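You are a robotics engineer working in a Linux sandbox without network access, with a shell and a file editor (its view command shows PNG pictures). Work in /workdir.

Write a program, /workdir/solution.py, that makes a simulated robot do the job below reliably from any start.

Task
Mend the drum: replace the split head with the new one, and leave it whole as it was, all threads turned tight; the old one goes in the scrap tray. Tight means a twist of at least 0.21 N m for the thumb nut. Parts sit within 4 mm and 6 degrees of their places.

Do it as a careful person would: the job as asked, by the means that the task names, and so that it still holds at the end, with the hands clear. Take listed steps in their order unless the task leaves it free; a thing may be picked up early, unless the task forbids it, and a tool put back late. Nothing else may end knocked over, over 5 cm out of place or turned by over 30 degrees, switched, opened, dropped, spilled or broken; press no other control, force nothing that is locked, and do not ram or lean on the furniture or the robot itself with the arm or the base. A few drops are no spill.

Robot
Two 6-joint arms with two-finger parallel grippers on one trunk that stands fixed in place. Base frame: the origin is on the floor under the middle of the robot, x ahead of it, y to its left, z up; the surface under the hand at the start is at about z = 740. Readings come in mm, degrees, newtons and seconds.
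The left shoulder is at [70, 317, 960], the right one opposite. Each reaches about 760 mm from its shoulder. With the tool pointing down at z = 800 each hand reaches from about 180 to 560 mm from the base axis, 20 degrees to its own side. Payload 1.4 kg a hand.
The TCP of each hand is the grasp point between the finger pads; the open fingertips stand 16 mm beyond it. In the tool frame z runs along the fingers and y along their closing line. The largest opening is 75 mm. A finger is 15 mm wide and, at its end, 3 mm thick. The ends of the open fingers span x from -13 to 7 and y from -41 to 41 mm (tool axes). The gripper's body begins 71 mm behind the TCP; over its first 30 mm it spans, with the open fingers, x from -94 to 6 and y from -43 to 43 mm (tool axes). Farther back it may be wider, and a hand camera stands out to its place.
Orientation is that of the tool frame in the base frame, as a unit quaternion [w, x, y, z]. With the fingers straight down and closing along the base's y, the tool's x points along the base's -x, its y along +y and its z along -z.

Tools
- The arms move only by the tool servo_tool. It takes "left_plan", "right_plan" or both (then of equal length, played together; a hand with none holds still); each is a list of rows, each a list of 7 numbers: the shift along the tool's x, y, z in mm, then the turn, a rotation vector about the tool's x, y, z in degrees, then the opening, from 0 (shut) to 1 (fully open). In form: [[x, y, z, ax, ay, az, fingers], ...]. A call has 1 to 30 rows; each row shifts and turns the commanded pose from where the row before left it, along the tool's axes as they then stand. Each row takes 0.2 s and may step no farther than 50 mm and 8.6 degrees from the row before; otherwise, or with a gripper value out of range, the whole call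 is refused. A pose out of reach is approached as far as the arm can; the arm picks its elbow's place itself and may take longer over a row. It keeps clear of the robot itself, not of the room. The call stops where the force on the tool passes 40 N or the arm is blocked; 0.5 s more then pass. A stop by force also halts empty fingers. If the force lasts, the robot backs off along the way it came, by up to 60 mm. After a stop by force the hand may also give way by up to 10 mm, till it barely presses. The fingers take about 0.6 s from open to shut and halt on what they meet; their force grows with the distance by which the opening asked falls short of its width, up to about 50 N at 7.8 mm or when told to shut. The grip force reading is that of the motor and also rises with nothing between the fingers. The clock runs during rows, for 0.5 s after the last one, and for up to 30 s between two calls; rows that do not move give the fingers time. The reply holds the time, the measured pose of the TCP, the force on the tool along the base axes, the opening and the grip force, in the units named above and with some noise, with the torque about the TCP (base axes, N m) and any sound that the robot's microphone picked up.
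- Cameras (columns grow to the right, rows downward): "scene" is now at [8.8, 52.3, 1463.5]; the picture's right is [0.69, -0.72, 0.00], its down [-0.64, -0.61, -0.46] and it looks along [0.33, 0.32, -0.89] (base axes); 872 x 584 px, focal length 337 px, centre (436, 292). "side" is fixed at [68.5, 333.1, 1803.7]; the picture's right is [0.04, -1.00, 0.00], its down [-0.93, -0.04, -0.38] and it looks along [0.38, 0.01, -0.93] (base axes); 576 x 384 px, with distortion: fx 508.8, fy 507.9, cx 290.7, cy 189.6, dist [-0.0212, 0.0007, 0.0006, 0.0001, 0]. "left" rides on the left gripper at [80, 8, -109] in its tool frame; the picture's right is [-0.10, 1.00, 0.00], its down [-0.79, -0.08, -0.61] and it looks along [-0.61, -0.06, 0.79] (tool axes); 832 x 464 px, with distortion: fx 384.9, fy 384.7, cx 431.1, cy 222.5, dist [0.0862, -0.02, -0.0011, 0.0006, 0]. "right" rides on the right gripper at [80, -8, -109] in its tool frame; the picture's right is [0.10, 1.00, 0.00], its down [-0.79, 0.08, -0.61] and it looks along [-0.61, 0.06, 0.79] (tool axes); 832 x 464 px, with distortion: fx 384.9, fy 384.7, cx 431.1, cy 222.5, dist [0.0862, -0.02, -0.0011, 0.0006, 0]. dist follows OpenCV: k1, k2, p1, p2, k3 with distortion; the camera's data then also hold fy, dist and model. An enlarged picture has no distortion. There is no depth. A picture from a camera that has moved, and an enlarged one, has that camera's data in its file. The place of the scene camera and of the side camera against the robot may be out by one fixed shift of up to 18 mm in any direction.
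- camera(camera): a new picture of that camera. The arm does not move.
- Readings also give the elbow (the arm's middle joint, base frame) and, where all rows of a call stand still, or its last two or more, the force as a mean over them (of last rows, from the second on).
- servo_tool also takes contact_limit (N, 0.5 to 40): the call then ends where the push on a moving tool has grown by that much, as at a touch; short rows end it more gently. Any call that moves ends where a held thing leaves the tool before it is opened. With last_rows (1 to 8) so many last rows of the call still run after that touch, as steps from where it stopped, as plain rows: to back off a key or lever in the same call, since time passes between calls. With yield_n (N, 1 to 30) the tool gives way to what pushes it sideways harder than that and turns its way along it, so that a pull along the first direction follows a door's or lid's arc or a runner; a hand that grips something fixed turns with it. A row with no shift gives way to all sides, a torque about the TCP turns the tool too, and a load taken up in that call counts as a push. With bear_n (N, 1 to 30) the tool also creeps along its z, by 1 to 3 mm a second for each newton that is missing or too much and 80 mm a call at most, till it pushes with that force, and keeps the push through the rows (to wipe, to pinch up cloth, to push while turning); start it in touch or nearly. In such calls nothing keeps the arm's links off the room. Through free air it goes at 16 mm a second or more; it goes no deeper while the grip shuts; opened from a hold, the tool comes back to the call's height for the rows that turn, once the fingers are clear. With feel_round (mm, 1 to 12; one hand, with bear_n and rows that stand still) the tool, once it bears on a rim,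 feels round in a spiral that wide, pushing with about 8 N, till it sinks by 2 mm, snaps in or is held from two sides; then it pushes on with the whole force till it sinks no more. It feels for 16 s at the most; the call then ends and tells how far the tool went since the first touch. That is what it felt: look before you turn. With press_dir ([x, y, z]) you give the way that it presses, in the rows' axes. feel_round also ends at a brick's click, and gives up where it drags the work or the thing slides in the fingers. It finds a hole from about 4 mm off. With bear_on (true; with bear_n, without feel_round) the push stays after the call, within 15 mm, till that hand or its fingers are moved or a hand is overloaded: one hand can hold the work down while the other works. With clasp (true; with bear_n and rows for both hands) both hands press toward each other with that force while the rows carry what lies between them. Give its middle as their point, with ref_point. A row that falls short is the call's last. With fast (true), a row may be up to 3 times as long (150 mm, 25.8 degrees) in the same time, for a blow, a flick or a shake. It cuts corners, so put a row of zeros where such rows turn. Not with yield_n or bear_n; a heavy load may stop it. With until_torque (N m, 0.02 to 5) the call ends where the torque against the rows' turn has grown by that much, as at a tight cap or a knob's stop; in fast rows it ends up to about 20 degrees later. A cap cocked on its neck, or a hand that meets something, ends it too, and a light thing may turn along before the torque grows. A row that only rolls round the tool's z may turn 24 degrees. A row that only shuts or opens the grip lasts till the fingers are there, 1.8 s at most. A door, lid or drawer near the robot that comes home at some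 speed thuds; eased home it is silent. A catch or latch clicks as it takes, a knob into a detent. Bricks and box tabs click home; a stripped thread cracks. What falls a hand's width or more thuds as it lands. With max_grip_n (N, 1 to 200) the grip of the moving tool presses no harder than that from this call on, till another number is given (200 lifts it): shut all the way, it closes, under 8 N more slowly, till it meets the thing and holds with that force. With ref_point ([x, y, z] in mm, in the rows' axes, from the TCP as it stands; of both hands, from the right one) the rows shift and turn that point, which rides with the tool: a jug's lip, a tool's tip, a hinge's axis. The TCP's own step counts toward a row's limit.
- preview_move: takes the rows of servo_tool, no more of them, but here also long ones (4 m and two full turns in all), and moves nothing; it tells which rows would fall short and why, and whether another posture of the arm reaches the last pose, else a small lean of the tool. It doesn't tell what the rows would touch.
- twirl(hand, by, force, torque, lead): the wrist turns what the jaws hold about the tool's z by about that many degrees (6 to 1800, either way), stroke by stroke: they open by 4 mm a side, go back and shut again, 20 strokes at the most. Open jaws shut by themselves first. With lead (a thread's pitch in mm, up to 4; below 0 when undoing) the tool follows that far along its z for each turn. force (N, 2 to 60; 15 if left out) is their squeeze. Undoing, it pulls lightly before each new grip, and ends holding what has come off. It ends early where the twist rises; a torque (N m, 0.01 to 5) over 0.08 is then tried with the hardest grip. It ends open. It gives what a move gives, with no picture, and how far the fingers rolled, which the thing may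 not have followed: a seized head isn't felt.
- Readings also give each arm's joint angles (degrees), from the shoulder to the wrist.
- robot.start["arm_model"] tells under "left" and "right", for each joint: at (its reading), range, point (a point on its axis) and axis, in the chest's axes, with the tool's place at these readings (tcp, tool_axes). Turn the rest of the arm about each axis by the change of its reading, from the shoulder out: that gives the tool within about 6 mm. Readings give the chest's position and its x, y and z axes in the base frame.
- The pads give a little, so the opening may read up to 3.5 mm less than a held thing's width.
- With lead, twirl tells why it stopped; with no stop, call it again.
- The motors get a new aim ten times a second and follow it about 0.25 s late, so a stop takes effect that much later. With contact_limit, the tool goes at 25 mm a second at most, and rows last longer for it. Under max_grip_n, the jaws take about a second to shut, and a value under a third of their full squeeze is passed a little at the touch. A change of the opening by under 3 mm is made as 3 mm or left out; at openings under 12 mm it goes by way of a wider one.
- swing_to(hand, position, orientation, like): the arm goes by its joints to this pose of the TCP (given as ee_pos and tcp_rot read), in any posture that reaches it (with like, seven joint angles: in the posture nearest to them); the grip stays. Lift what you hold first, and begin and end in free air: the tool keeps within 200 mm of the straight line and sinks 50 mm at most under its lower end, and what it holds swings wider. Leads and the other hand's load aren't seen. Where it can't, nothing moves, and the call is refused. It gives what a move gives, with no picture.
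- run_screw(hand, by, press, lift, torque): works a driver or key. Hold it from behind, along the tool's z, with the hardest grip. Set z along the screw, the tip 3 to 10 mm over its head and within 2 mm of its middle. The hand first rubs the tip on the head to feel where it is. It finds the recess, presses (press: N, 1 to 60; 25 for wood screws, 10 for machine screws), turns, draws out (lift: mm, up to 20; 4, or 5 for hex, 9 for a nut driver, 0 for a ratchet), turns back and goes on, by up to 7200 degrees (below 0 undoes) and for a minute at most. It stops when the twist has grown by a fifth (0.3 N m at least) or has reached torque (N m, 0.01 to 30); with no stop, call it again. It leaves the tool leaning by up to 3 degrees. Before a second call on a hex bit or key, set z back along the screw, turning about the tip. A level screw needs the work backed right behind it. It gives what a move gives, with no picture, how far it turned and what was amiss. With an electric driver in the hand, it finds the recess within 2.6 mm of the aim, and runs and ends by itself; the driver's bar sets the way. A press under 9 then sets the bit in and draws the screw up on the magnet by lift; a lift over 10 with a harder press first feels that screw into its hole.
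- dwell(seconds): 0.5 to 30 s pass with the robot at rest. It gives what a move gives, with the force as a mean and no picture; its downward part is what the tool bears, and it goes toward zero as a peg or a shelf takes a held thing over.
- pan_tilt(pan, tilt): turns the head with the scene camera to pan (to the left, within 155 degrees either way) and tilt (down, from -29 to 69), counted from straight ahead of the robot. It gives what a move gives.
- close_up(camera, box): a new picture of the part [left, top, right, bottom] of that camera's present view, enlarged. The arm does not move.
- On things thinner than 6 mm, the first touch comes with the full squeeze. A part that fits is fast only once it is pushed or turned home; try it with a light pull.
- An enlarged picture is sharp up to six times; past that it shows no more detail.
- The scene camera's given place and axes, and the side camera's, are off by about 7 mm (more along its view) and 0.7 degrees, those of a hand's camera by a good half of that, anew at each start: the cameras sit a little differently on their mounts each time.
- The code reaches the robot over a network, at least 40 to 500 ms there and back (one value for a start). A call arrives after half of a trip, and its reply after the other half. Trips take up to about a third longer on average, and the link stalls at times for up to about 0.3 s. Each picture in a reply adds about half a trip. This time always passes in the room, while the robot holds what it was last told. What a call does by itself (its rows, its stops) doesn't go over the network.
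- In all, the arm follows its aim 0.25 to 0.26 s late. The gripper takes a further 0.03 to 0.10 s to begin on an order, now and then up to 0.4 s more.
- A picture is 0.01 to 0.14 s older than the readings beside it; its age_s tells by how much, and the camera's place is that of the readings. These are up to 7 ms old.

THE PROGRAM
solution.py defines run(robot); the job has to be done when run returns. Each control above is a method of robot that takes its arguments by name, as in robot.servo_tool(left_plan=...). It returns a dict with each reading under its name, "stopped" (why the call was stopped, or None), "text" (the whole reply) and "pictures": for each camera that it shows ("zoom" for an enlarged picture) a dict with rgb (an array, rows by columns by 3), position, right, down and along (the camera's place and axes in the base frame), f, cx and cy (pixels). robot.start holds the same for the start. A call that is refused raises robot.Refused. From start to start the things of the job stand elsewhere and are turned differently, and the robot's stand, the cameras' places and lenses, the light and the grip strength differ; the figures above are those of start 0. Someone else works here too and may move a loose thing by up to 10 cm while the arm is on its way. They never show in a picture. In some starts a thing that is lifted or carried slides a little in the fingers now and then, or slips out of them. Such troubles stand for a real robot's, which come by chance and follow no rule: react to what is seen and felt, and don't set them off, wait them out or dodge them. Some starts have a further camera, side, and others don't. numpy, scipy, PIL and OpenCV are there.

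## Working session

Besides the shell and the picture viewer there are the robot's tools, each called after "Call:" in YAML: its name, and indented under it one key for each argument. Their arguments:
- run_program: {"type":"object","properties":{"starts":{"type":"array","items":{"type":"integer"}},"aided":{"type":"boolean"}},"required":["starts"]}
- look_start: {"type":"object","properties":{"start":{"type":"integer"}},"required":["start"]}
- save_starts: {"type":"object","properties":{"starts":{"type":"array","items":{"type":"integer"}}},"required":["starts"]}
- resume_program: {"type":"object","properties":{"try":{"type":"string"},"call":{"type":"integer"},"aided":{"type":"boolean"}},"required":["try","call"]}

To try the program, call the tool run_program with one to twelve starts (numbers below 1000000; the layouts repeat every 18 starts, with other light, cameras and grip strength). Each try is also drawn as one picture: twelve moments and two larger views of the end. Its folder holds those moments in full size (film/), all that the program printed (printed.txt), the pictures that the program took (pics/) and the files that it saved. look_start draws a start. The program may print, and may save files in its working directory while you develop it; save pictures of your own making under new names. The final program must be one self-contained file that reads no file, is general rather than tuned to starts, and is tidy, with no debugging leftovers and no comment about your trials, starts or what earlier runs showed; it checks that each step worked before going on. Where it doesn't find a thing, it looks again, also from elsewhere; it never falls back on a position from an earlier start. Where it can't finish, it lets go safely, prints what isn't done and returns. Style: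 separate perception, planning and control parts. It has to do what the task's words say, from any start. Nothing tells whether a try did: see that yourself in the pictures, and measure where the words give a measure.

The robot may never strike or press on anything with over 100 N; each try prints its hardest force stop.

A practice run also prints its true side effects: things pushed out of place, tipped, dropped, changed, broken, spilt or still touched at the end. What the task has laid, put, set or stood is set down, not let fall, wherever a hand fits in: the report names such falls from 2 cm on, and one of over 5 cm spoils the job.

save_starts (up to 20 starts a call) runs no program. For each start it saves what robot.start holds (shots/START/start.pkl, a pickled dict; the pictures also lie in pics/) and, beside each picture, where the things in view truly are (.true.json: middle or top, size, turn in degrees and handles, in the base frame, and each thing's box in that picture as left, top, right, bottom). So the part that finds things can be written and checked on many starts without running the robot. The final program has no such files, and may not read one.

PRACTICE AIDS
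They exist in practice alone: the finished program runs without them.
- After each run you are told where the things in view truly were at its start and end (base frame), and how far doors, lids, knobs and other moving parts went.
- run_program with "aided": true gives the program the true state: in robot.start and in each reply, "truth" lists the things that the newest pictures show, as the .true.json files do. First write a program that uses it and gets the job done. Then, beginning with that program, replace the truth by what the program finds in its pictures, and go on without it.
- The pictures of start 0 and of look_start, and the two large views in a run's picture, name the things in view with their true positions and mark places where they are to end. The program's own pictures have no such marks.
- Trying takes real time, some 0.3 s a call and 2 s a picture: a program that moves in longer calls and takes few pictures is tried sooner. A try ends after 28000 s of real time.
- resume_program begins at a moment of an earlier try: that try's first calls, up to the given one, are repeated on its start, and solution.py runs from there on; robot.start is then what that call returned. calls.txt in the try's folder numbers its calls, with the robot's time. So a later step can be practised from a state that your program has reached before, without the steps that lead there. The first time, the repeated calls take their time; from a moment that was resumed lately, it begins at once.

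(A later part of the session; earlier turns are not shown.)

```bash
cd /workdir && ls && wc -l src/*.py dev/lib4.py && cat build.sh && cat dev/mockall.sh
```

```text
build.sh
dev
old
pics
runs
shots
solution.py
src
start0
view
   183 src/00_geometry.py
   290 src/10_edges.py
   196 src/20_shapes.py
   182 src/25_scene.py
   120 src/30_estimate.py
   247 src/40_world.py
   259 src/45_plans.py
   224 src/50_arm.py
   140 src/60_eyes.py
   181 src/65_crew.py
   273 src/70_nuts.py
    84 src/75_hoop.py
   118 src/80_heads.py
   183 src/90_job.py
    86 dev/lib4.py
  2766 total
#!/bin/bash
# usage: build.sh [dev files...]
cd /workdir; cat src/*.py "$@" > solution.py; python3 -c "import ast;ast.parse(open('solution.py').read())"
cd /workdir; export OMP_NUM_THREADS=1 OPENBLAS_NUM_THREADS=1; (python3 dev/mock.py 0 2 4 6 8 10 13 15 17 > /tmp/a.txt &  python3 dev/mock.py 1 3 5 7 9 12 14 16 > /tmp/b.txt; wait); cat /tmp/a.txt /tmp/b.txt | cut -c1-1000
```

```bash
cd /workdir && cat src/00_geometry.py src/10_edges.py
```

```text
"""Replaces the split head of a small drum.

The scene camera finds the parts; the hands' cameras measure them again before every grip and, in doing so,
calibrate the arms. The thumb nuts and the hoop come off and are set down on the table, the split head goes in
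the scrap tray, and the drum is put together with the new head and tightened crosswise.
"""

import itertools

import cv2
import numpy as np
from scipy.spatial.transform import Rotation

# ======================================================================================
# Geometry (mm and degrees; poses are 4 x 4 matrices)
# ======================================================================================

UP = np.array([0.0, 0.0, 1.0])


def unit(v):
    v = np.asarray(v, float)
    return v / np.linalg.norm(v)


def rotvec(v):
    return cv2.Rodrigues(np.radians(np.asarray(v, float)))[0]


def logrot(R):
    return Rotation.from_matrix(R).as_rotvec(degrees=True)


def ortho(R):
    u, _, vt = np.linalg.svd(R)
    return u @ vt


def pose(R, p):
    T = np.eye(4)
    T[:3, :3], T[:3, 3] = R, p
    return T


def shift(x=0.0, y=0.0, z=0.0):
    return pose(np.eye(3), (x, y, z))


def turn(x=0.0, y=0.0, z=0.0):
    return pose(rotvec((x, y, z)), 0)


def upright(x, y, z, yaw=0.0):
    return pose(rotvec((0, 0, yaw)), (x, y, z))


def inv(T):
    return pose(T[:3, :3].T, -T[:3, :3].T @ T[:3, 3])


def apply(T, P):
    return np.asarray(P, float) @ T[:3, :3].T + T[:3, 3]


def twist(x):
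    return pose(rotvec(x[3:6]), x[:3])


def untwist(T):
    return np.r_[T[:3, 3], logrot(T[:3, :3])]


def between(A, B, share):
    return A @ twist(share * untwist(inv(A) @ B))


def gentle_shares(count):
    """Shares of a way for so many rows, of which the first and the last are half as long."""
    speed = np.minimum(np.minimum(np.arange(count), np.arange(count)[::-1]) + 1, 2.0)
    return np.cumsum(speed) / speed.sum()


def heading(v):
    return np.degrees(np.arctan2(v[1], v[0]))


def direction(yaw):
    return np.array([np.cos(np.radians(yaw)), np.sin(np.radians(yaw)), 0.0])


def wrap(angle, period=360.0):
    return (angle + period / 2) % period - period / 2


def tilt_of(T):
    return np.degrees(np.arccos(np.clip(T[2, 2], -1, 1)))


def flat_distance(a, b):
    return float(np.hypot(a[0] - b[0], a[1] - b[1]))


def tool_turn(azimuth, lean=0.0, roll=0.0):
    """Fingers down with the camera on the side away from azimuth; lean tips the fingers toward azimuth."""
    return turn(z=azimuth) @ turn(y=-lean) @ turn(y=180) @ turn(z=roll)


def axis_rot(axis, angle):
    """Rotation matrices about a coordinate axis for an array of angles in radians."""
    angle = np.asarray(angle, float)
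    R = np.zeros(angle.shape + (3, 3))
    i, j = (axis + 1) % 3, (axis + 2) % 3
    R[..., axis, axis] = 1
    R[..., i, i] = R[..., j, j] = np.cos(angle)
    R[..., j, i] = np.sin(angle)
    R[..., i, j] = -np.sin(angle)
    return R


class Kinematics:
    """Closed-form kinematics of one arm: a turntable, three parallel joints and a two-joint wrist.
    Joint values count from the posture with the upper arm upright and the hand pointing straight ahead."""

    ZERO = np.array([0, 0, 90, 0, 90, 0.0])

    def __init__(self, start, side):
        model = start["arm_model"][side]
        moving = [i for i, (lo, hi) in enumerate(model["range"]) if hi > lo]
        chest = np.array(start["chest position"])
        T, points, axes = np.eye(4), [], []
        for i, zero in zip(moving, self.ZERO):
            point, axis = np.array(model["point"][i]) + chest, unit(model["axis"][i])
            points.append(apply(T, point))
            axes.append(T[:3, :3] @ axis)
            R = rotvec(axis * (zero - model["at"][i]))
            T = T @ pose(R, point - R @ point)
        tcp = apply(T, np.array(model["tcp"]) + chest)
        sign = np.sign([axes[i][k] for i, k in enumerate((2, 1, 1, 1, 2, 0))])
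        ends = (np.array(model["range"])[moving] - self.ZERO[:, None]) * sign[:, None]
        self.lo, self.hi = ends.min(1), ends.max(1)
        plane = np.array([1.0, 0, 1])
        wrist = np.array([points[4][0], points[0][1], points[3][2]])
        self.base = np.array([points[0][0], points[0][1], points[1][2]])
        self.links = [(b - a) * plane for a, b in zip([self.base, *points[1:4]], [*points[1:4], wrist])]
        self.tool = pose(rotvec((0, 90, 0)), (tcp - wrist) * plane)

    def frames(self, q):
        """Shoulder, elbow, first wrist joint and wrist centre, and the tool's pose, for rows of joint values."""
        a = np.radians(q)
        table = axis_rot(2, a[..., 0])
        points, p = [], self.base
        for i, link in enumerate(self.links):
            R = table @ axis_rot(1, a[..., 1:i + 1].sum(-1))
            p = p + R @ link
            points.append(p)
        T = np.zeros(a.shape[:-1] + (4, 4))
        T[..., :3, :3], T[..., :3, 3], T[..., 3, 3] = R @ axis_rot(2, a[..., 4]) @ axis_rot(0, a[..., 5]), p, 1
        return points, T @ self.tool

    def forward(self, q):
        return self.frames(q)[1]

    def inverse(self, T):
        """Elbow-up joint values for tool poses; not a number where the wrist is out of reach."""
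        W = T @ inv(self.tool)
        p = W[..., :3, 3] - self.base
        q0 = np.arctan2(p[..., 1], p[..., 0])
        R = axis_rot(2, -q0) @ W[..., :3, :3]
        pitch = np.arctan2(-R[..., 2, 0], R[..., 0, 0])
        q4 = np.arcsin(np.clip(R[..., 1, 0], -1, 1))
        q5 = np.arctan2(-R[..., 1, 2], R[..., 1, 1])
        shoulder, upper, fore, hand = (complex(link[0], -link[2]) for link in self.links)
        goal = np.hypot(p[..., 0], p[..., 1]) - 1j * p[..., 2] - shoulder - hand * np.exp(1j * pitch)
        cos = (np.abs(goal) ** 2 - abs(upper) ** 2 - abs(fore) ** 2) / (2 * abs(upper) * abs(fore))
        bend = np.arccos(np.where(np.abs(cos) <= 1, cos, np.nan))
        q2 = bend - np.angle(fore / upper)
        q1 = np.angle(goal / upper) - np.angle(abs(upper) + abs(fore) * np.exp(1j * bend))
        return wrap(np.degrees(np.stack([q0, q1, q2, pitch - q1 - q2, q4, q5], -1)))

    def margin(self, q):
        """Degrees to the nearest joint limit or to the stretched elbow; negative if out of reach."""
        room = np.minimum(np.minimum(q - self.lo, self.hi - q).min(-1), q[..., 2] + 62)
        return np.where(np.isnan(room), -90.0, room)


# ======================================================================================
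# Perception: fitting the edges of known shapes to a picture
# ======================================================================================

class Picture:
    """One camera picture with its lens, prepared for edge searches."""

    def __init__(self, data):
        self.rgb = np.asarray(data["rgb"])
        self.h, self.w = self.rgb.shape[:2]
        self.f = np.array([data["f"], data.get("fy", data["f"])], float)
        self.c = np.array([data["cx"], data["cy"]], float) - 0.5
        self.dist = np.array(data.get("dist", np.zeros(5)), float)
        self.pose = pose(ortho(np.column_stack([data["right"], data["down"], data["along"]])), data["position"])
        self.tone = cv2.GaussianBlur(np.log(self.rgb.astype(np.float32) + 40), (0, 0), 0.8)
        self.blocked = np.zeros((self.h, self.w), np.uint8)
        self._maps = {}

    def project(self, P):
        z = np.maximum(P[..., 2], 1.0)
        x, y = np.clip(P[..., 0] / z, -9, 9), np.clip(P[..., 1] / z, -9, 9)
        k1, k2, p1, p2 = self.dist[:4]
        r2 = np.minimum(x * x + y * y, 2.0)
        k = 1 + k1 * r2 + k2 * r2 * r2
        u = x * k + 2 * p1 * x * y + p2 * (r2 + 2 * x * x)
        v = y * k + 2 * p2 * x * y + p1 * (r2 + 2 * y * y)
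        return np.stack([u, v], -1) * self.f + self.c

    def rays(self, px):
        K = np.array([[self.f[0], 0, self.c[0]], [0, self.f[1], self.c[1]], [0, 0, 1]])
        xy = cv2.undistortPoints(np.asarray(px, float).reshape(-1, 1, 2), K, self.dist)[:, 0]
        return np.column_stack([xy, np.ones(len(xy))])

    def block(self, points, grow=4):
        """Exclude the convex hull of camera-frame points from all searches."""
        hull = cv2.convexHull(np.rint(self.project(points)).astype(np.int32))
        cv2.fillConvexPoly(self.blocked, hull, 1)
        cv2.polylines(self.blocked, [hull], True, 1, 2 * int(grow * self.f[0] / 385) + 1)

    def block_balls(self, centres, radii):
        for centre, radius in zip(centres, radii):
            if centre[2] > 2 * radius:
                u, v = np.rint(self.project(centre))
                cv2.circle(self.blocked, (int(u), int(v)), int(self.f[0] * radius / centre[2]), 1, -1)

    def box_round(self, centre, radius):
        """The part of the picture to enlarge for a ball in the camera's frame."""
        half = np.clip(self.f[0] * radius / max(centre[2], 1), self.h / 11, self.h / 2 - 1)
        u, v = np.clip(self.project(centre), half, [self.w - half, self.h - half])
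        return [int(u - half), int(v - half), int(u + half), int(v + half)]

    def free(self, px, margin=3):
        ok = (px > margin).all(1) & (px[:, 0] < self.w - 1 - margin) & (px[:, 1] < self.h - 1 - margin)
        i = np.rint(px[ok]).astype(int)
        ok[ok] = self.blocked[i[:, 1], i[:, 0]] == 0
        return ok

    @staticmethod
    def sample(image, px):
        px = px.astype(np.float32)
        return cv2.remap(image, px[..., 0], px[..., 1], cv2.INTER_LINEAR, borderMode=cv2.BORDER_REPLICATE)

    def edge_profile(self, px, normal, signed, reach):
        """Edge strength at whole-pixel steps along each normal; signed edges must brighten along it."""
        steps = np.arange(-reach - 1, reach + 2)
        line = px[:, None] + steps[None, :, None] * normal[:, None]
        side = 1.5 * normal[:, None, ::-1] * [1, -1]
        tone = sum(self.sample(self.tone, line + k * side) for k in (-1, 0, 1)) / 3
        g = (tone[:, 2:] - tone[:, :-2]) / 2
        return np.where(signed[:, None], np.maximum(g.mean(-1), 0), np.sqrt((g * g).mean(-1)))

    def edge_maps(self, cell):
        """Coarse maps of edge strength, one for each of 16 directions, tolerant to shifts of one cell."""
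        if cell not in self._maps:
            grey = cv2.GaussianBlur(self.tone.mean(-1), (0, 0), 0.7)
            gx, gy = cv2.Sobel(grey, cv2.CV_32F, 1, 0) / 8, cv2.Sobel(grey, cv2.CV_32F, 0, 1) / 8
            size = np.hypot(gx, gy) + 1e-6
            strength = size / (size + 0.04) * (self.blocked == 0) * (size > 0.012)
            angle = np.arctan2(gy, gx) * np.float32(8 / np.pi)
            maps = []
            for k in range(16):
                m = strength * np.maximum(1.3 - np.abs(wrap(angle - k, 16)), 0).clip(0, 1)
                m = cv2.dilate(m.astype(np.float32), np.ones((cell | 1, cell | 1), np.uint8))
                maps.append(cv2.GaussianBlur(m, (0, 0), cell / 2)[::cell, ::cell])
            self._maps[cell] = np.array(maps)
        return self._maps[cell]


def edge_rows(P, tangent, dark=None, tag=0):
    """Edge samples as rows: point, tangent, direction of the darker side (zero if unknown), tag."""
    out = np.zeros((len(P), 10))
    out[:, :3], out[:, 3:6], out[:, 9] = P, tangent, tag
    if dark is not None:
        out[:, 6:9] = dark
    return out


def moved_rows(T, rows):
    R = T[:3, :3].T
    return np.hstack([apply(T, rows[:, :3]), rows[:, 3:6] @ R, rows[:, 6:9] @ R, rows[:, 9:]])


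def circle(r, z, step=3.0, dark=None, tag=0):
    """Samples of a level circle; dark is the (radial, vertical) direction of its darker side."""
    a = np.linspace(0, 2 * np.pi, max(8, int(2 * np.pi * r / step)), endpoint=False)
    out = np.column_stack([np.cos(a), np.sin(a), 0 * a])
    side = None if dark is None else dark[0] * out + dark[1] * UP
    return edge_rows(r * out + z * UP, np.column_stack([-out[:, 1], out[:, 0], 0 * a]), side, tag)


def polyline(points, step=2.0, dark=None, tag=0):
    points, rows = np.array(points, float), []
    for a, b in zip(points[:-1], points[1:]):
        n = max(1, int(np.linalg.norm(b - a) / step))
        rows.append(edge_rows(a + ((np.arange(n) + 0.5) / n)[:, None] * (b - a), unit(b - a), dark, tag))
    return np.vstack(rows)


def outline(profile, eye, step=2.0, dark=0, tag=0, ends=(True, True)):
    """Silhouette of a convex turned body, given as (radius, height) from the bottom up; dark=1: darker inside."""
    profile = np.array(profile, float)
    d = np.diff(profile, axis=0)
    normals = np.vstack([[0, -1], np.column_stack([d[:, 1], -d[:, 0]]), [0, 1]])
    rows = [np.zeros((0, 10))]
    for i, (r, z) in enumerate(profile):
        if (i > 0 or ends[0]) and (i < len(profile) - 1 or ends[1]):
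            c = circle(r, z, step, tag=tag)
            away = c[:, :2] @ eye[:2] / r - r
            facing = [n[0] * away + n[1] * (eye[2] - z) > 0 for n in normals[i:i + 2]]
            rows.append(c[facing[0] != facing[1]])
    for (r0, z0), (r1, z1), n in zip(profile[:-1], profile[1:], normals[1:-1]):
        cos = (r0 - n[1] * (eye[2] - z0) / n[0]) / max(np.hypot(*eye[:2]), 1e-6)
        if abs(cos) < 1:
            for way in (-1, 1):
                u = direction(heading(eye) + way * np.degrees(np.arccos(cos)))
                rows.append(polyline([r0 * u + z0 * UP, r1 * u + z1 * UP], step, tag=tag))
    rows = np.vstack(rows)
    rows[:, 6:9] = dark * (profile[:, 1].mean() * UP - rows[:, :3]) / 10
    return rows


def behind_cylinder(P, eye, r, z0, z1, hollow=False):
    d = eye - P
    a = np.maximum((d[:, :2] ** 2).sum(1), 1e-9)
    b = (P[:, :2] * d[:, :2]).sum(1) / a
    disc = b * b - ((P[:, :2] ** 2).sum(1) - r * r) / a
    root = np.sqrt(np.maximum(disc, 0))
    t0, t1 = -b - root, -b + root
    dz = np.where(np.abs(d[:, 2]) < 1e-6, 1e-6, d[:, 2])
    s0, s1 = (z0 - P[:, 2]) / dz, (z1 - P[:, 2]) / dz
    s0, s1 = np.maximum(np.minimum(s0, s1), 0), np.minimum(np.maximum(s0, s1), 1)
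    if hollow:
        return (disc > 0) & (((t0 > s0) & (t0 < s1)) | ((t1 > s0) & (t1 < s1)))
    return (disc > 0) & (np.maximum(t0, s0) < np.minimum(t1, s1))


def behind_box(P, eye, lo, hi):
    d = np.where(np.abs(eye - P) < 1e-6, 1e-6, eye - P)
    s0, s1 = (lo - P) / d, (hi - P) / d
    return np.maximum(np.minimum(s0, s1).max(1), 0) < np.minimum(np.maximum(s0, s1).min(1), 1)


def visible_edges(pic, shape, T, others=()):
    """Unhidden edge samples of a shape at T; others are (shape, pose) in the way, all in the camera's frame."""
    eye = inv(T)[:3, 3]
    rows = shape.edges(eye)
    P = apply(T, rows[:, :3])
    rows = rows[pic.free(pic.project(P)) & (P[:, 2] > 25)]
    rows = rows[~shape.hides(rows[:, :3], eye)]
    for other, at in others:
        rows = rows[~other.hides(apply(inv(at) @ T, rows[:, :3]), inv(at)[:3, 3])]
    P = apply(T, rows[:, :3])
    px = pic.project(P)
    tangent = pic.project(P + 0.1 * rows[:, 3:6] @ T[:3, :3].T) - px
    normal = tangent[:, ::-1] * [1, -1] / np.maximum(np.linalg.norm(tangent, axis=1, keepdims=True), 1e-9)
    toward_dark = ((pic.project(P + 0.1 * rows[:, 6:9] @ T[:3, :3].T) - px) * normal).sum(1)
    normal[toward_dark > 0] *= -1
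    return rows, px, normal, rows[:, 6:9].any(1)


def match_edges(pic, px, normal, signed, reach):
    """For each sample the offset of the likeliest edge along its normal, and a weight from 0 to 1."""
    g = pic.edge_profile(px, normal, signed, reach + 1)
    left, mid, right = g[:, :-2], g[:, 1:-1], g[:, 2:]
    steps = np.arange(-reach, reach + 1)
    strength = np.where((mid >= left) & (mid > right) & (mid > 0.012), mid / (mid + 0.04), 0)
    best = np.argmax(strength * np.exp(-(steps / (0.9 * reach)) ** 2), axis=1)
    i = np.arange(len(px))
    a, b, c = left[i, best], mid[i, best], right[i, best]
    return steps[best] + np.clip(0.5 * (a - c) / np.minimum(a - 2 * b + c, -1e-9), -0.5, 0.5), strength[i, best]


def edge_jacobian(pic, T, points, px, normal):
    P = apply(T, points)
    grad = np.column_stack([((pic.project(P + 0.05 * axis) - px) * normal).sum(1) / 0.05 for axis in T[:3, :3].T])
    return np.hstack([grad, np.cross(points, grad) * np.pi / 180])


class Fit:
    """A fitted pose with its information matrix and how well each edge sample was matched."""

    def __init__(self, T, info=None, tags=(), hits=(), surprise=0.0):
        self.T, self.surprise = T, surprise
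        self.info = np.zeros((6, 6)) if info is None else info
        self.tags, self.hits = np.asarray(tags), np.asarray(hits)
        self.count, self.found = len(self.hits), float(self.hits.sum())
        self.support = self.found / max(self.count, 1)
        self.merit = self.found / (self.count + 15) * np.exp(-surprise / 400)

    def holds(self, least):
        """Whether enough of the shape's edges were found, and near enough to where they were expected."""
        return self.support > least and self.found > 12 and self.surprise < 40


def refine(pic, shape, T, prior, prior_info, reaches, others=()):
    """Robust Gauss-Newton fit of a pose to the picture's edges, held by a prior."""
    for reach in reaches:
        rows, px, normal, signed = visible_edges(pic, shape, T, others)
        if len(rows) < 8:
            return Fit(T)
        offset, strength = match_edges(pic, px, normal, signed, reach)
        J = edge_jacobian(pic, T, rows[:, :3], px, normal)
        x, off = np.zeros(6), untwist(inv(prior) @ T)
        scale = max(0.8, reach / 4)
        for widen in (2.0, 1.4, 1.0, 1.0):
            w = strength / (1 + ((offset - J @ x) / (scale * widen)) ** 2) ** 2 / (1.5 * scale) ** 2
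            info = J.T @ (J * w[:, None])
            x = np.linalg.solve(info + prior_info, J.T @ (w * offset) - prior_info @ off)
        T = T @ twist(x)
    hits = strength * np.exp(-((offset - J @ x) / 1.5) ** 2)
    return Fit(T, info, rows[:, 9], hits, (off + x) @ prior_info @ (off + x))


def best_shifts(pic, shape, T, radius, cell, others):
    """(score, pose) for the two shifts of the shape's picture, within radius pixels, that match best."""
    rows, px, normal, signed = visible_edges(pic, shape, T, others)
    if len(rows) < 8:
        return []
    n = int(radius / cell) + 1
    maps = np.pad(pic.edge_maps(cell), ((0, 0), (n + 1, n + 1), (n + 1, n + 1)))
    way = np.rint(np.arctan2(normal[:, 1], normal[:, 0]) * 8 / np.pi).astype(int) % 16
    score = np.zeros((2 * n + 1, 2 * n + 1), np.float32)
    for (u, v), k, one_way in zip(np.rint(px / cell).astype(int) + 1, way, signed):
        window = np.s_[v:v + 2 * n + 1, u:u + 2 * n + 1]
        score += maps[k][window] if one_way else 0.6 * np.maximum(maps[k][window], maps[k - 8][window])
    peaks = np.argwhere(score >= cv2.dilate(score, np.ones((5, 5), np.uint8)))
    peaks = peaks[np.argsort(-score[peaks[:, 0], peaks[:, 1]])[:2]]
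    middle, distance = px.mean(0), np.linalg.norm(apply(T, rows[:, :3].mean(0)))
    out = []
    for v, u in peaks:
        a, b = (unit(r) for r in pic.rays([middle, middle + cell * np.array([u - n, v - n])]))
        out.append((score[v, u] / (len(rows) + 15), shift(*(distance * (b - a))) @ T))
    return out


def locate(pic, shape, guess, cov, others=()):
    """The pose of a shape in the camera's frame, searched as widely as the guess's covariance asks for."""
    prior_info = np.linalg.inv(cov)
    rows, px, normal, _ = visible_edges(pic, shape, guess, others)
    if len(rows) < 8:
        return Fit(guess)
    J = edge_jacobian(pic, guess, rows[:, :3], px, normal)
    spread = np.sqrt(np.percentile(((J @ cov) * J).sum(1), 90))
    fits = [refine(pic, shape, guess, guess, prior_info, reaches, others) for reaches in ((10, 7, 5, 3, 3), (4, 3, 3))]
    if spread > 3:
        rng = np.random.default_rng(0)
        draws = rng.multivariate_normal(np.zeros(6), cov, int(np.clip(spread, 6, 30)))
        cell = int(np.clip(spread / 3, 2, 5))
        starts = []
        for x in [np.zeros(6), *draws]:
            starts += best_shifts(pic, shape, guess @ twist(x), min(3 * spread, 150), cell, others)
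        starts.sort(key=lambda start: -start[0])
        reaches = (12, 9, 6, 4, 3, 3) if cell > 3 else (6, 4, 3, 3)
        fits += [refine(pic, shape, T, guess, prior_info, reaches, others) for _, T in starts[:6]]
    best = max(fits, key=lambda fit: fit.merit)
    return refine(pic, shape, best.T, guess, prior_info, (4, 3, 3), others)


def locate_held(pic, shape, guess, sigma, others=()):
    """Like locate, for a thing that has mostly stayed as it was but may have slid or turned by much more."""
    best = None
    for scale in (0.35, 1.0, 3.0):
        fit = locate(pic, shape, guess, np.diag(np.square(scale * np.array(sigma))), others)
        if best is None or fit.merit > 1.15 * best.merit:
            best = fit
        if scale >= 1 and best.support > 0.4:
            break
    return best
```

```bash
cd /workdir && cat src/20_shapes.py src/25_scene.py src/30_estimate.py
```

```text
# ======================================================================================
# Perception: the shapes of the parts
# ======================================================================================

TABLE = 740.0
PLATE = np.array([(-60, -410, 870), (152, 410, 895.0)])  # corners of the robot's shoulder plate
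ROD_CIRCLE, ROD_TOP = 99.0, 86.0
HEAD_SEAT, HOOP_SEAT, NUT_SEAT = 60.8, 68.8, 71.8       # undersides of the parts above the table
SHELL_RADIUS, SHELL_TOP = 76.0, 74.8
HEAD_RADIUS, HEAD_HEIGHT = 84.5, 16.0
HOOP_WALL, HOOP_HEIGHT, EAR_REACH = 82.6, 24.0, 109.0
NUT_HEIGHT, KNOB_RADIUS, KNOB_FOOT = 37.2, 14.1, 23.3
THREAD = 6.5                                            # mm, and so turns, from a nut's seat to where it comes free
NEW_HEAD_LEVEL = 31.0                                   # underside of the new head on its rest
TRAY_HALF, TRAY_FLOOR, TRAY_HEIGHT = 115.0, 4.0, 30.0
LEAFLET_HEIGHT = 270.0
RIM, FLANGE, EAR, KNOB, BARREL, FILM, RING, ROD, LUG, SHELL = range(10)
QUARTERS = [turn(z=90 * i) for i in range(4)]


class Group:
    """Shapes that move as one; the muted ones only hide the others."""

    def __init__(self, parts, muted=()):
        self.parts, self.muted = list(parts), list(muted)

    def edges(self, eye):
        return np.vstack([moved_rows(T, shape.edges(apply(inv(T), eye))) for shape, T in self.parts])

    def hides(self, P, eye):
        hidden = np.zeros(len(P), bool)
        for shape, T in self.parts + self.muted:
            hidden |= shape.hides(apply(inv(T), P), apply(inv(T), eye))
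        return hidden


class Nut:
    """Thumb nut; the origin is the middle of the barrel's open end."""

    radius, height, rim = KNOB_RADIUS, NUT_HEIGHT, circle(8, 0)[:, :3]

    def edges(self, eye):
        r = KNOB_RADIUS
        knob = [(r - 1, KNOB_FOOT), (r, KNOB_FOOT + 1), (r, NUT_HEIGHT - 2.1), (r - 2.1, NUT_HEIGHT)]
        return np.vstack([outline(knob, eye, 1.5, dark=1, tag=KNOB),
                          outline([(6.6, 0), (6.6, KNOB_FOOT)], eye, 1.5, tag=BARREL, ends=(True, False))])

    def hides(self, P, eye):
        return (behind_cylinder(P, eye, 13.2, KNOB_FOOT + 0.5, NUT_HEIGHT - 1.5)
                | behind_cylinder(P, eye, 6.2, 0.3, KNOB_FOOT))


class RodTip:
    """The end of a rod that stands out over the hoop; the origin is the middle of its flat top."""

    def edges(self, eye):
        return np.vstack([outline([(2.95, -13), (2.95, -1.1), (2, 0)], eye, 0.5, tag=ROD, ends=(False, False)),
                          circle(2, 0, 0.3, tag=ROD)])

    def hides(self, P, eye):
        return np.zeros(len(P), bool)


class Hoop:
    """Hoop with four ears; the origin is the middle of its underside."""

    radius, height = EAR_REACH - 8, HOOP_HEIGHT
    rim = np.vstack([circle(89, 0, 25)[:, :3], [EAR_REACH * direction(90 * i) for i in range(4)]])

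    def __init__(self):
        ear = polyline([(89, -10, 3), (109, -10, 3), (109, 10, 3), (89, 10, 3)], tag=EAR)
        self.rows = np.vstack([circle(81.1, HOOP_HEIGHT, dark=(1, 0), tag=RIM),
                               circle(84.1, HOOP_HEIGHT, dark=(-1, 0), tag=RIM),
                               circle(89, 3, 5, tag=FLANGE), circle(89, 0, 5, tag=FLANGE),
                               *(moved_rows(T, ear) for T in QUARTERS)])

    def edges(self, eye):
        return self.rows

    def hides(self, P, eye):
        hidden = np.zeros(len(P), bool)
        for r, z0, z1 in ((81.6, 0, 23.5), (83.6, 0, 23.5), (86, 0.4, 2.6), (88.4, 0.4, 2.6)):
            hidden |= behind_cylinder(P, eye, r, z0, z1, hollow=True)
        for T in QUARTERS:
            hidden |= behind_box(apply(T, P), apply(T, eye), (85, -9.6, 0.4), (108.6, 9.6, 2.6))
        return hidden


class Head:
    """Drum head: a film over a ring; the origin is the middle of the ring's underside."""

    radius, height, rim = HEAD_RADIUS, HEAD_HEIGHT, circle(HEAD_RADIUS, 0, 25)[:, :3]

    def __init__(self):
        self.rows = np.vstack([circle(78.9, HEAD_HEIGHT, dark=(1, -1), tag=FILM),
                               circle(HEAD_RADIUS, 8, 4, tag=RING), circle(HEAD_RADIUS, 0, 4, tag=RING)])

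    def edges(self, eye):
        return self.rows

    def hides(self, P, eye):
        return behind_cylinder(P, eye, 78.4, 1, HEAD_HEIGHT - 0.3) | behind_cylinder(P, eye, 84, 0.3, 7.7)


class Shell:
    """Drum shell with its foot, lugs and rods; the origin is on the table under its middle."""

    radius, height = ROD_CIRCLE + KNOB_RADIUS, NUT_SEAT + NUT_HEIGHT

    def edges(self, eye):
        rows = [circle(84, 0, 5, dark=(-1, 0), tag=SHELL)]
        for T in QUARTERS:
            at = T @ shift(ROD_CIRCLE)
            rows.append(moved_rows(at, outline([(3, 46), (3, ROD_TOP)], apply(inv(at), eye), tag=ROD, ends=(False, True))))
        return np.vstack(rows)

    def hides(self, P, eye):
        hidden = behind_cylinder(P, eye, 75.5, 0, 74.5) | behind_cylinder(P, eye, 83.5, 0.3, 5)
        for T in QUARTERS:
            hidden |= behind_box(apply(T, P), apply(T, eye), (76, -6.5, 24), (105, 6.5, 44))
        return hidden


class Tray:
    """Square tray; the origin is on the table under its middle."""

    radius, height = 1.42 * TRAY_HALF, TRAY_HEIGHT

    def __init__(self):
        def square(half, z):
            return [moved_rows(T, polyline([(half, -half, z), (half, half, z)], 5)) for T in QUARTERS]
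        self.rows = np.vstack(square(TRAY_HALF, TRAY_HEIGHT) + square(TRAY_HALF, 0) + square(TRAY_HALF - 5, TRAY_FLOOR))

    def edges(self, eye):
        return self.rows

    def hides(self, P, eye):
        lo, hi = (TRAY_HALF - 4.5, 0.5 - TRAY_HALF, 0.3), (TRAY_HALF - 0.5, TRAY_HALF - 0.5, TRAY_HEIGHT - 0.5)
        return np.any([behind_box(apply(T, P), apply(T, eye), lo, hi) for T in QUARTERS], 0)


class Fingers:
    """Both fingers at an opening, in the tool's frame."""

    SECTIONS = ((16, -5, 2.7), (1.5, -18, 5.2), (-11, -27, 7.4), (-48, -62, 22.4), (-62, -94, 22.8))  # z, -x end, thickness

    def __init__(self, width):
        self.half = width / 2

    def edges(self, eye):
        rows = []
        for s in (-1, 1):
            back = [(6, s * (self.half + t), z) for z, _, t in self.SECTIONS[:4]]
            face = [(x, s * self.half, z) for z, x in ((16, 6), (16, -5), (1.5, -18))]
            rows += [polyline(back, 1.0, dark=(0, -s, 0)), polyline(face, 1.5, dark=(0, s, 0)),
                     polyline([(6, s * self.half, 16), back[0]], 0.4, dark=(0, 0, -1), tag=1)]
        return np.vstack(rows)

    def hides(self, P, eye):
        return np.zeros(len(P), bool)

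    def hulls(self):
        """Convex pieces that together hold the fingers and the gripper's body."""
        out = [np.array([(x, y, z) for x in (6, -94) for y in (-62, 62) for z in (-61, -85)], float)]
        for s in (-1, 1):
            corners = [[(x, s * (self.half + y), z) for x in (6, x0) for y in (0, t)] for z, x0, t in self.SECTIONS]
            out += [np.array(a + b, float) for a, b in zip(corners[:-1], corners[1:])]
        return out


class Block:
    """An upright cylinder that is only kept clear of."""

    def __init__(self, radius, height):
        self.radius, self.height = radius, height


def rod_pose(i, height=0.0):
    return QUARTERS[i] @ shift(ROD_CIRCLE, 0, height)


NUT, ROD_TIP, HOOP, HEAD, BARE_SHELL, TRAY = Nut(), RodTip(), Hoop(), Head(), Shell(), Tray()
NUTS = ("first nut", "second nut", "third nut", "fourth nut")
SHAPES = {"drum": BARE_SHELL, "tray": TRAY, "old head": HEAD, "new head": HEAD, "hoop": HOOP, **dict.fromkeys(NUTS, NUT),
          "rest": Block(71, NEW_HEAD_LEVEL + HEAD_HEIGHT), "hoop's place": Block(HOOP.radius, HOOP.height)}
SEATS = {"old head": shift(z=HEAD_SEAT), "new head": shift(z=HEAD_SEAT), "hoop": shift(z=HOOP_SEAT),
         **{name: rod_pose(i, NUT_SEAT) for i, name in enumerate(NUTS)}}
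AS_FOUND = {name: T for name, T in SEATS.items() if name != "new head"}


def drum_shape(fitted, muted=()):
    """The shell with the parts that are on it, given as their poses by name."""
    parts = [(BARE_SHELL, np.eye(4))] + [(SHAPES[name], T) for name, T in fitted.items()]
    return Group([part for part in parts if part[0] not in muted], [part for part in parts if part[0] in muted])


# ======================================================================================
# Perception: a first survey of the table from the head camera
# ======================================================================================

class TopView:
    """A picture redrawn as seen from straight above, true to scale at one height over the table."""

    CELL, CORNER, CELLS = 4.0, np.array([100.0, -750.0]), (240, 430)
    GRID = CORNER + CELL * np.indices(CELLS).transpose(1, 2, 0)

    def __init__(self, pic, camera, height):
        P = apply(inv(camera), np.dstack([self.GRID, np.full(self.CELLS, TABLE + height)]))
        px = pic.project(P)
        self.seen = pic.free(px.reshape(-1, 2)).reshape(self.CELLS) & (P[..., 2] > 25)
        rgb = np.log(pic.sample(pic.rgb, px).astype(np.float32) + 15)
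        self.light = rgb.mean(-1)
        self.grain = cv2.medianBlur(np.abs(self.light - cv2.medianBlur(self.light, 5)), 5)
        self.blue = cv2.medianBlur(rgb[..., 2] - rgb[..., 0], 3)
        self.green = rgb[..., 1] - np.maximum(rgb[..., 0], rgb[..., 2])

    @classmethod
    def ring(cls, image, inner, outer):
        """Mean of an image over a ring round each cell."""
        n = int(outer / cls.CELL)
        r = cls.CELL * np.hypot(*np.mgrid[-n:n + 1, -n:n + 1])
        kernel = ((r >= inner) & (r <= outer)).astype(np.float32)
        return cv2.filter2D(image.astype(np.float32), -1, kernel / kernel.sum(), borderType=cv2.BORDER_CONSTANT)

    @classmethod
    def beside(cls, image, offset):
        return np.roll(image, tuple(-np.rint(offset[:2] / cls.CELL).astype(int)), (0, 1))

    @classmethod
    def peaks(cls, score, least, count=3):
        score = cv2.GaussianBlur(score.astype(np.float32), (0, 0), 0.7)
        top = np.argwhere((score >= cv2.dilate(score, np.ones((21, 21), np.uint8))) & (score > least))
        return [tuple(i) for i in top[np.argsort(-score[top[:, 0], top[:, 1]])[:count]]]

    @classmethod
    def distance(cls, point):
        return np.linalg.norm(cls.GRID - point[:2], axis=-1)

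    @classmethod
    def lookup(cls, image, P):
        i = np.clip(np.rint((np.asarray(P)[..., :2] - cls.CORNER) / cls.CELL).astype(int), 0, np.array(cls.CELLS) - 1)
        return image[i[..., 0], i[..., 1]]


def head_picture(data):
    """A picture from the head camera without the shoulder plate."""
    pic = Picture(data)
    corners = [(x, y, PLATE[1, 2]) for x in (20, PLATE[1, 0] + 10) for y in PLATE[:, 1]]
    pic.block(apply(inv(pic.pose), corners))
    return pic


def glare_box(pic):
    """The box round a large washed-out patch, which an enlarged picture exposes better; None if there is none."""
    glare = (cv2.GaussianBlur(pic.rgb[..., :2].min(-1), (0, 0), 2) > 240) & (pic.blocked == 0)
    glare = cv2.morphologyEx(glare.astype(np.uint8), cv2.MORPH_OPEN, np.ones((11, 11), np.uint8))
    _, _, stats, middles = cv2.connectedComponentsWithStats(glare)
    for (x, y, w, h, area), middle in zip(stats[1:], middles[1:]):
        if area > 0.04 * glare.size and np.abs(middle / [pic.w, pic.h] - 0.5).max() < 0.25:
            return [int(v) for v in (x, y, x + w, y + h)]
    return None


def best_level_fit(pic, camera, shape, guesses, sigma):
    """The best edge fit of a level shape near any of the guessed poses: (pose in the base frame, support)."""
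    fits = [locate(pic, shape, inv(camera) @ T, np.diag(np.square(sigma))) for T in guesses]
    if not fits:
        return None, 0.0
    best = max(fits, key=lambda fit: fit.merit)
    return camera @ best.T, best.support


def find_drum(pic, camera):
    """Four dark knobs round a bright film."""
    view = TopView(pic, camera, NUT_SEAT + 30)
    bright = np.percentile(view.light[view.seen], 90)
    dark = np.clip((bright - view.light - 0.3) / 0.7, 0, 1) * view.seen
    knob, film = TopView.ring(dark, 0, 10), TopView.ring((1 - dark) * view.seen, 45, 72)
    yaws = np.arange(0, 90, 3.0)
    scores = np.array([np.min([TopView.beside(knob, ROD_CIRCLE * direction(yaw + 90 * i)) for i in range(4)], 0)
                       for yaw in yaws])
    score = (scores.max(0) - TopView.ring(dark, 88, 110)) * film
    guesses = [upright(*TopView.GRID[i], TABLE, yaws[scores[(..., *i)].argmax()]) for i in TopView.peaks(score, 0.1, 4)]
    T, support = best_level_fit(pic, camera, drum_shape(AS_FOUND), guesses, (5, 5, 1, 0.3, 0.3, 3))
    note('drum', support, [score[i] for i in TopView.peaks(score, 0.2)])  #DBG
    return T if support > 0.38 else None


class Colours:
    """Sorts the cells of top views by their colour against that of the wood round the drum."""

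    def __init__(self, pic, camera, drum):
        view = TopView(pic, camera, 0)
        near = view.seen & (np.abs(TopView.distance(drum[:3, 3]) - 190) < 50)
        near &= (view.light > np.median(view.light[near]) - 0.1) & (view.green < 0.1)
        self.light, self.blue, self.grain = (np.median(image[near]) for image in (view.light, view.blue, view.grain))

    def wood(self, view):
        return (view.seen & (np.abs(view.blue - self.blue + 0.09) < 0.22) & (view.green < 0.03)
                & (view.grain < 2.5 * self.grain + 0.02) & (np.abs(view.light - self.light + 0.1) < 0.4))

    def white(self, view):
        return view.seen & (view.blue > self.blue + 0.13) & (view.light > self.light - 0.25)

    @staticmethod
    def green(view):
        return view.seen & (view.green > 0.15)


def find_new_head(pic, camera, colours, drum):
    """A white disc with wood round it."""
    view = TopView(pic, camera, NEW_HEAD_LEVEL + HEAD_HEIGHT)
    white = colours.white(view)
    score = (TopView.ring(white, 0, 74) - TopView.ring(white, 92, 112)) * (TopView.distance(drum[:3, 3]) > 150)
    guesses = [upright(*TopView.GRID[i], TABLE + NEW_HEAD_LEVEL) for i in TopView.peaks(score, 0.6, 2)]
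    T, support = best_level_fit(pic, camera, HEAD, guesses, (6, 6, 1, 0.3, 0.3, 0.1))
    note('head', support, [score[i] for i in TopView.peaks(score, 0.3)])  #DBG
    return T if support > 0.2 else None


def find_tray(pic, camera, colours):
    """A green square on the wood; a part of it may be hidden."""
    view = TopView(pic, camera, TRAY_HEIGHT - 8)
    green, wood = colours.green(view).astype(np.float32), colours.wood(view).astype(np.float32)
    offsets = TopView.CELL * np.mgrid[-52:53, -52:53].transpose(1, 2, 0)
    yaws, scores = np.arange(0, 90, 3.0), []
    for yaw in yaws:
        edge = np.abs(offsets @ rotvec((0, 0, yaw))[:2, :2]).max(-1) - TRAY_HALF
        inside, round_it = (edge < 0).astype(np.float32), ((edge > 0) & (edge < 25)).astype(np.float32)
        scores.append((cv2.filter2D(green - wood, -1, inside) + cv2.filter2D(0.3 * wood - green, -1, round_it)) / inside.sum())
    scores = np.array(scores)
    guesses = [upright(*TopView.GRID[i], TABLE, yaws[scores[(..., *i)].argmax()])
               for i in TopView.peaks(scores.max(0), 0.25, 2)]
    T, support = best_level_fit(pic, camera, TRAY, guesses, (6, 6, 1, 0.3, 0.3, 3))
    note('tray', support, [scores.max(0)[i] for i in TopView.peaks(scores.max(0), 0.1)])  #DBG
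    return T if support > 0.2 else None


def largest_patch(mask, least):
    """The largest connected part of a mask, without its parts that are narrower than least mm."""
    size = int(least / TopView.CELL) | 1
    mask = cv2.morphologyEx(mask.astype(np.uint8), cv2.MORPH_OPEN, cv2.getStructuringElement(cv2.MORPH_ELLIPSE, (size, size)))
    count, labels, stats, _ = cv2.connectedComponentsWithStats(mask)
    return labels == 1 + np.argmax(stats[1:, cv2.CC_STAT_AREA]) if count > 1 else mask > 0


def convex_patch(mask):
    filled = np.zeros(mask.shape, np.uint8)
    if mask.any():
        cv2.fillConvexPoly(filled, cv2.convexHull(cv2.findNonZero(mask.astype(np.uint8))), 1)
    return filled > 0


def distance_from(mask):
    return TopView.CELL * np.minimum(cv2.distanceTransform((~mask).astype(np.uint8), cv2.DIST_L2, 5), 500)


def map_table(pic, camera, colours, round_things):
    """Masks of the table top, bare or behind the known things, and of the leaflet, the large pale patch on it."""
    view = TopView(pic, camera, 0)
    table = largest_patch((distance_from(colours.green(view)) < 12) | colours.wood(view), 20)
    known = np.zeros(TopView.CELLS, bool)
    for T, radius, height in round_things:
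        for z in np.linspace(0, height, 4):
            scale = (camera[2, 3] - TABLE) / (camera[2, 3] - TABLE - z)
            known |= TopView.distance(camera[:3, 3] + scale * (T[:3, 3] - camera[:3, 3])) < radius * scale
    whole = convex_patch(table)
    pale = whole & ~table & ~known & (distance_from(colours.white(view)) < 50)
    strange = distance_from(whole & (table | known)) > 12
    return whole & (distance_from(strange) > 12), convex_patch(largest_patch(pale, 60))


def table_outline(table):
    """Mask of the smallest rectangle round a table that is seen in part."""
    corners = cv2.boxPoints(cv2.minAreaRect(cv2.findNonZero(table.astype(np.uint8))))
    return cv2.fillConvexPoly(np.zeros(table.shape, np.uint8), np.rint(corners).astype(np.int32), 1) > 0


# ======================================================================================
# Perception: where the hands and the things truly are
# ======================================================================================

class Estimator:
    """Kalman filter over the errors of the arms and of the scene camera, and the places (x, y, yaw) of things that
    stand level. An arm's errors: joint offsets, a shift and turn of its base, of its hand, and the joints' play."""

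    JOINTS, BASE, HAND, PLAY, SIZE = slice(0, 6), slice(6, 12), slice(12, 18), slice(18, 24), 24
    PLAY_SIZE = np.array([0.1, 0.04, 0.04, 0.08, 0.08, 0.08])
    PRIOR = np.r_[1.5, 1.5, 1.5, 4, 4, 3, 6, 6, 6, 1.2, 1.2, 1, 4, 4, 4, 1.5, 1.5, 2, PLAY_SIZE]

    def __init__(self):
        self.x, self.P = np.zeros(0), np.zeros((0, 0))
        self.slots, self.kin = {}, {}
        self._slot("scene", np.zeros(9), (10, 10, 10, 5, 5, 7, 0.7, 0.7, 0.7))

    def _slot(self, name, value, sigma):
        if name not in self.slots:
            self.slots[name] = np.arange(len(self.x), len(self.x) + len(value))
            self.x, self.P = np.pad(self.x, (0, len(value))), np.pad(self.P, (0, len(value)))
        i = self.slots[name]
        self.x[i], self.P[i], self.P[:, i] = value, 0, 0
        self.P[i, i] = np.square(sigma)

    def add_arm(self, side, kin):
        """The errors are large in angle but leave the fingertips near their read place, which ties them together."""
        self.kin[side] = kin
        self._slot(side, np.zeros(self.SIZE), self.PRIOR)
        q, i = np.array([0, 25, -10, 70, 0, 0.0]), self.slots[side]
        H = self._jacobian(lambda x: self.tool(side, q, x), self.x, i)[:3]
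        gain = self.P @ H.T @ np.linalg.inv(H @ self.P @ H.T + 10 ** 2 * np.eye(3))
        self.P -= gain @ H @ self.P

    def put(self, name, T, sigma=(10, 10, 5)):
        self._slot(name, [T[0, 3], T[1, 3], heading(T[:, 0])], sigma)

    def mark(self, name, thing):
        """Remember where a thing is now, so that later corrections of the whole scene move the mark too."""
        self._slot(name, self.x[self.slots[thing]], np.zeros(3))
        i, j = self.slots[name], self.slots[thing]
        self.P[i] = self.P[j]
        self.P[:, i] = self.P[:, j]

    def doubt(self, name, mm, degrees):
        i = self.slots[name]
        self.P[i, i] += np.square([mm, mm, degrees])

    def place(self, name, height=0.0, x=None):
        px, py, yaw = (self.x if x is None else x)[self.slots[name]]
        return upright(px, py, TABLE + height, yaw)

    def _errors(self, side, x=None):
        e = (self.x if x is None else x)[self.slots[side]]
        at = shift(*self.kin[side].base)
        return e[self.JOINTS] + e[self.PLAY], at @ twist(e[self.BASE]) @ inv(at), twist(e[self.HAND])

    def tool(self, side, q, x=None):
        """True tool pose at read joint values."""
        offsets, base, hand = self._errors(side, x)
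        return base @ self.kin[side].forward(q + offsets) @ hand

    def joints(self, side, T):
        """Read joint values that put the tool truly at T."""
        offsets, base, hand = self._errors(side)
        return self.kin[side].inverse(inv(base) @ T @ inv(hand)) - offsets

    def arm_moved(self, side, change):
        """The play in a joint is forgotten as the joint moves, and the other errors drift a little."""
        i = self.slots[side]
        keep = np.exp(-np.abs(change) / 3.0)
        play = i[self.PLAY]
        self.x[play] *= keep
        self.P[play] *= keep[:, None]
        self.P[:, play] *= keep
        self.P[play, play] += self.PLAY_SIZE ** 2 * (1 - keep ** 2)
        self.P[i[self.JOINTS], i[self.JOINTS]] += 0.02 ** 2 * min(np.abs(change).max() / 45, 1)

    @staticmethod
    def _jacobian(function, x, indices):
        H, back = np.zeros((6, len(x))), inv(function(x))
        for i in indices:
            step = x.copy()
            step[i] += 0.01
            D = back @ function(step)
            H[:, i] = np.r_[D[:3, 3], np.degrees([D[2, 1], D[0, 2], D[1, 0]])] / 0.01
        return H

    def camera(self, viewer, x=None):
        """True pose of a hand's camera or of the scene camera."""
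        if viewer.name in self.kin:
            return self.tool(viewer.name, viewer.q, x) @ viewer.mount
        e = (self.x if x is None else x)[self.slots[viewer.name]]
        return shift(*e[:3]) @ viewer.given @ twist(e[3:])

    def _view(self, viewer, name, height):
        def seen(x):
            return inv(self.camera(viewer, x)) @ self.place(name, height, x)
        return seen, np.r_[self.slots[viewer.name], self.slots[name]]

    def expect(self, viewer, name, height, noise):
        """Pose and covariance of a thing in the frame of a camera; noise is that of the single picture."""
        seen, indices = self._view(viewer, name, height)
        H = self._jacobian(seen, self.x, indices)
        return seen(self.x), H @ self.P @ H.T + np.diag(np.square(noise))

    def observe(self, viewer, name, height, noise, fit):
        """Take in a fit that was made with expect's result as its prior."""
        seen, indices = self._view(viewer, name, height)
        x = self.x
        for _ in range(3):
            H = self._jacobian(seen, x, indices)
            precision = np.linalg.inv(H @ self.P @ H.T + np.diag(np.square(noise)))
            gain = self.P @ H.T @ precision
            x = self.x + gain @ (untwist(inv(seen(x)) @ fit.T) + H @ (x - self.x))
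        self.x = x
        self.P = self.P - gain @ H @ self.P + gain @ np.linalg.inv(fit.info + precision) @ gain.T
        self.P = (self.P + self.P.T) / 2
```

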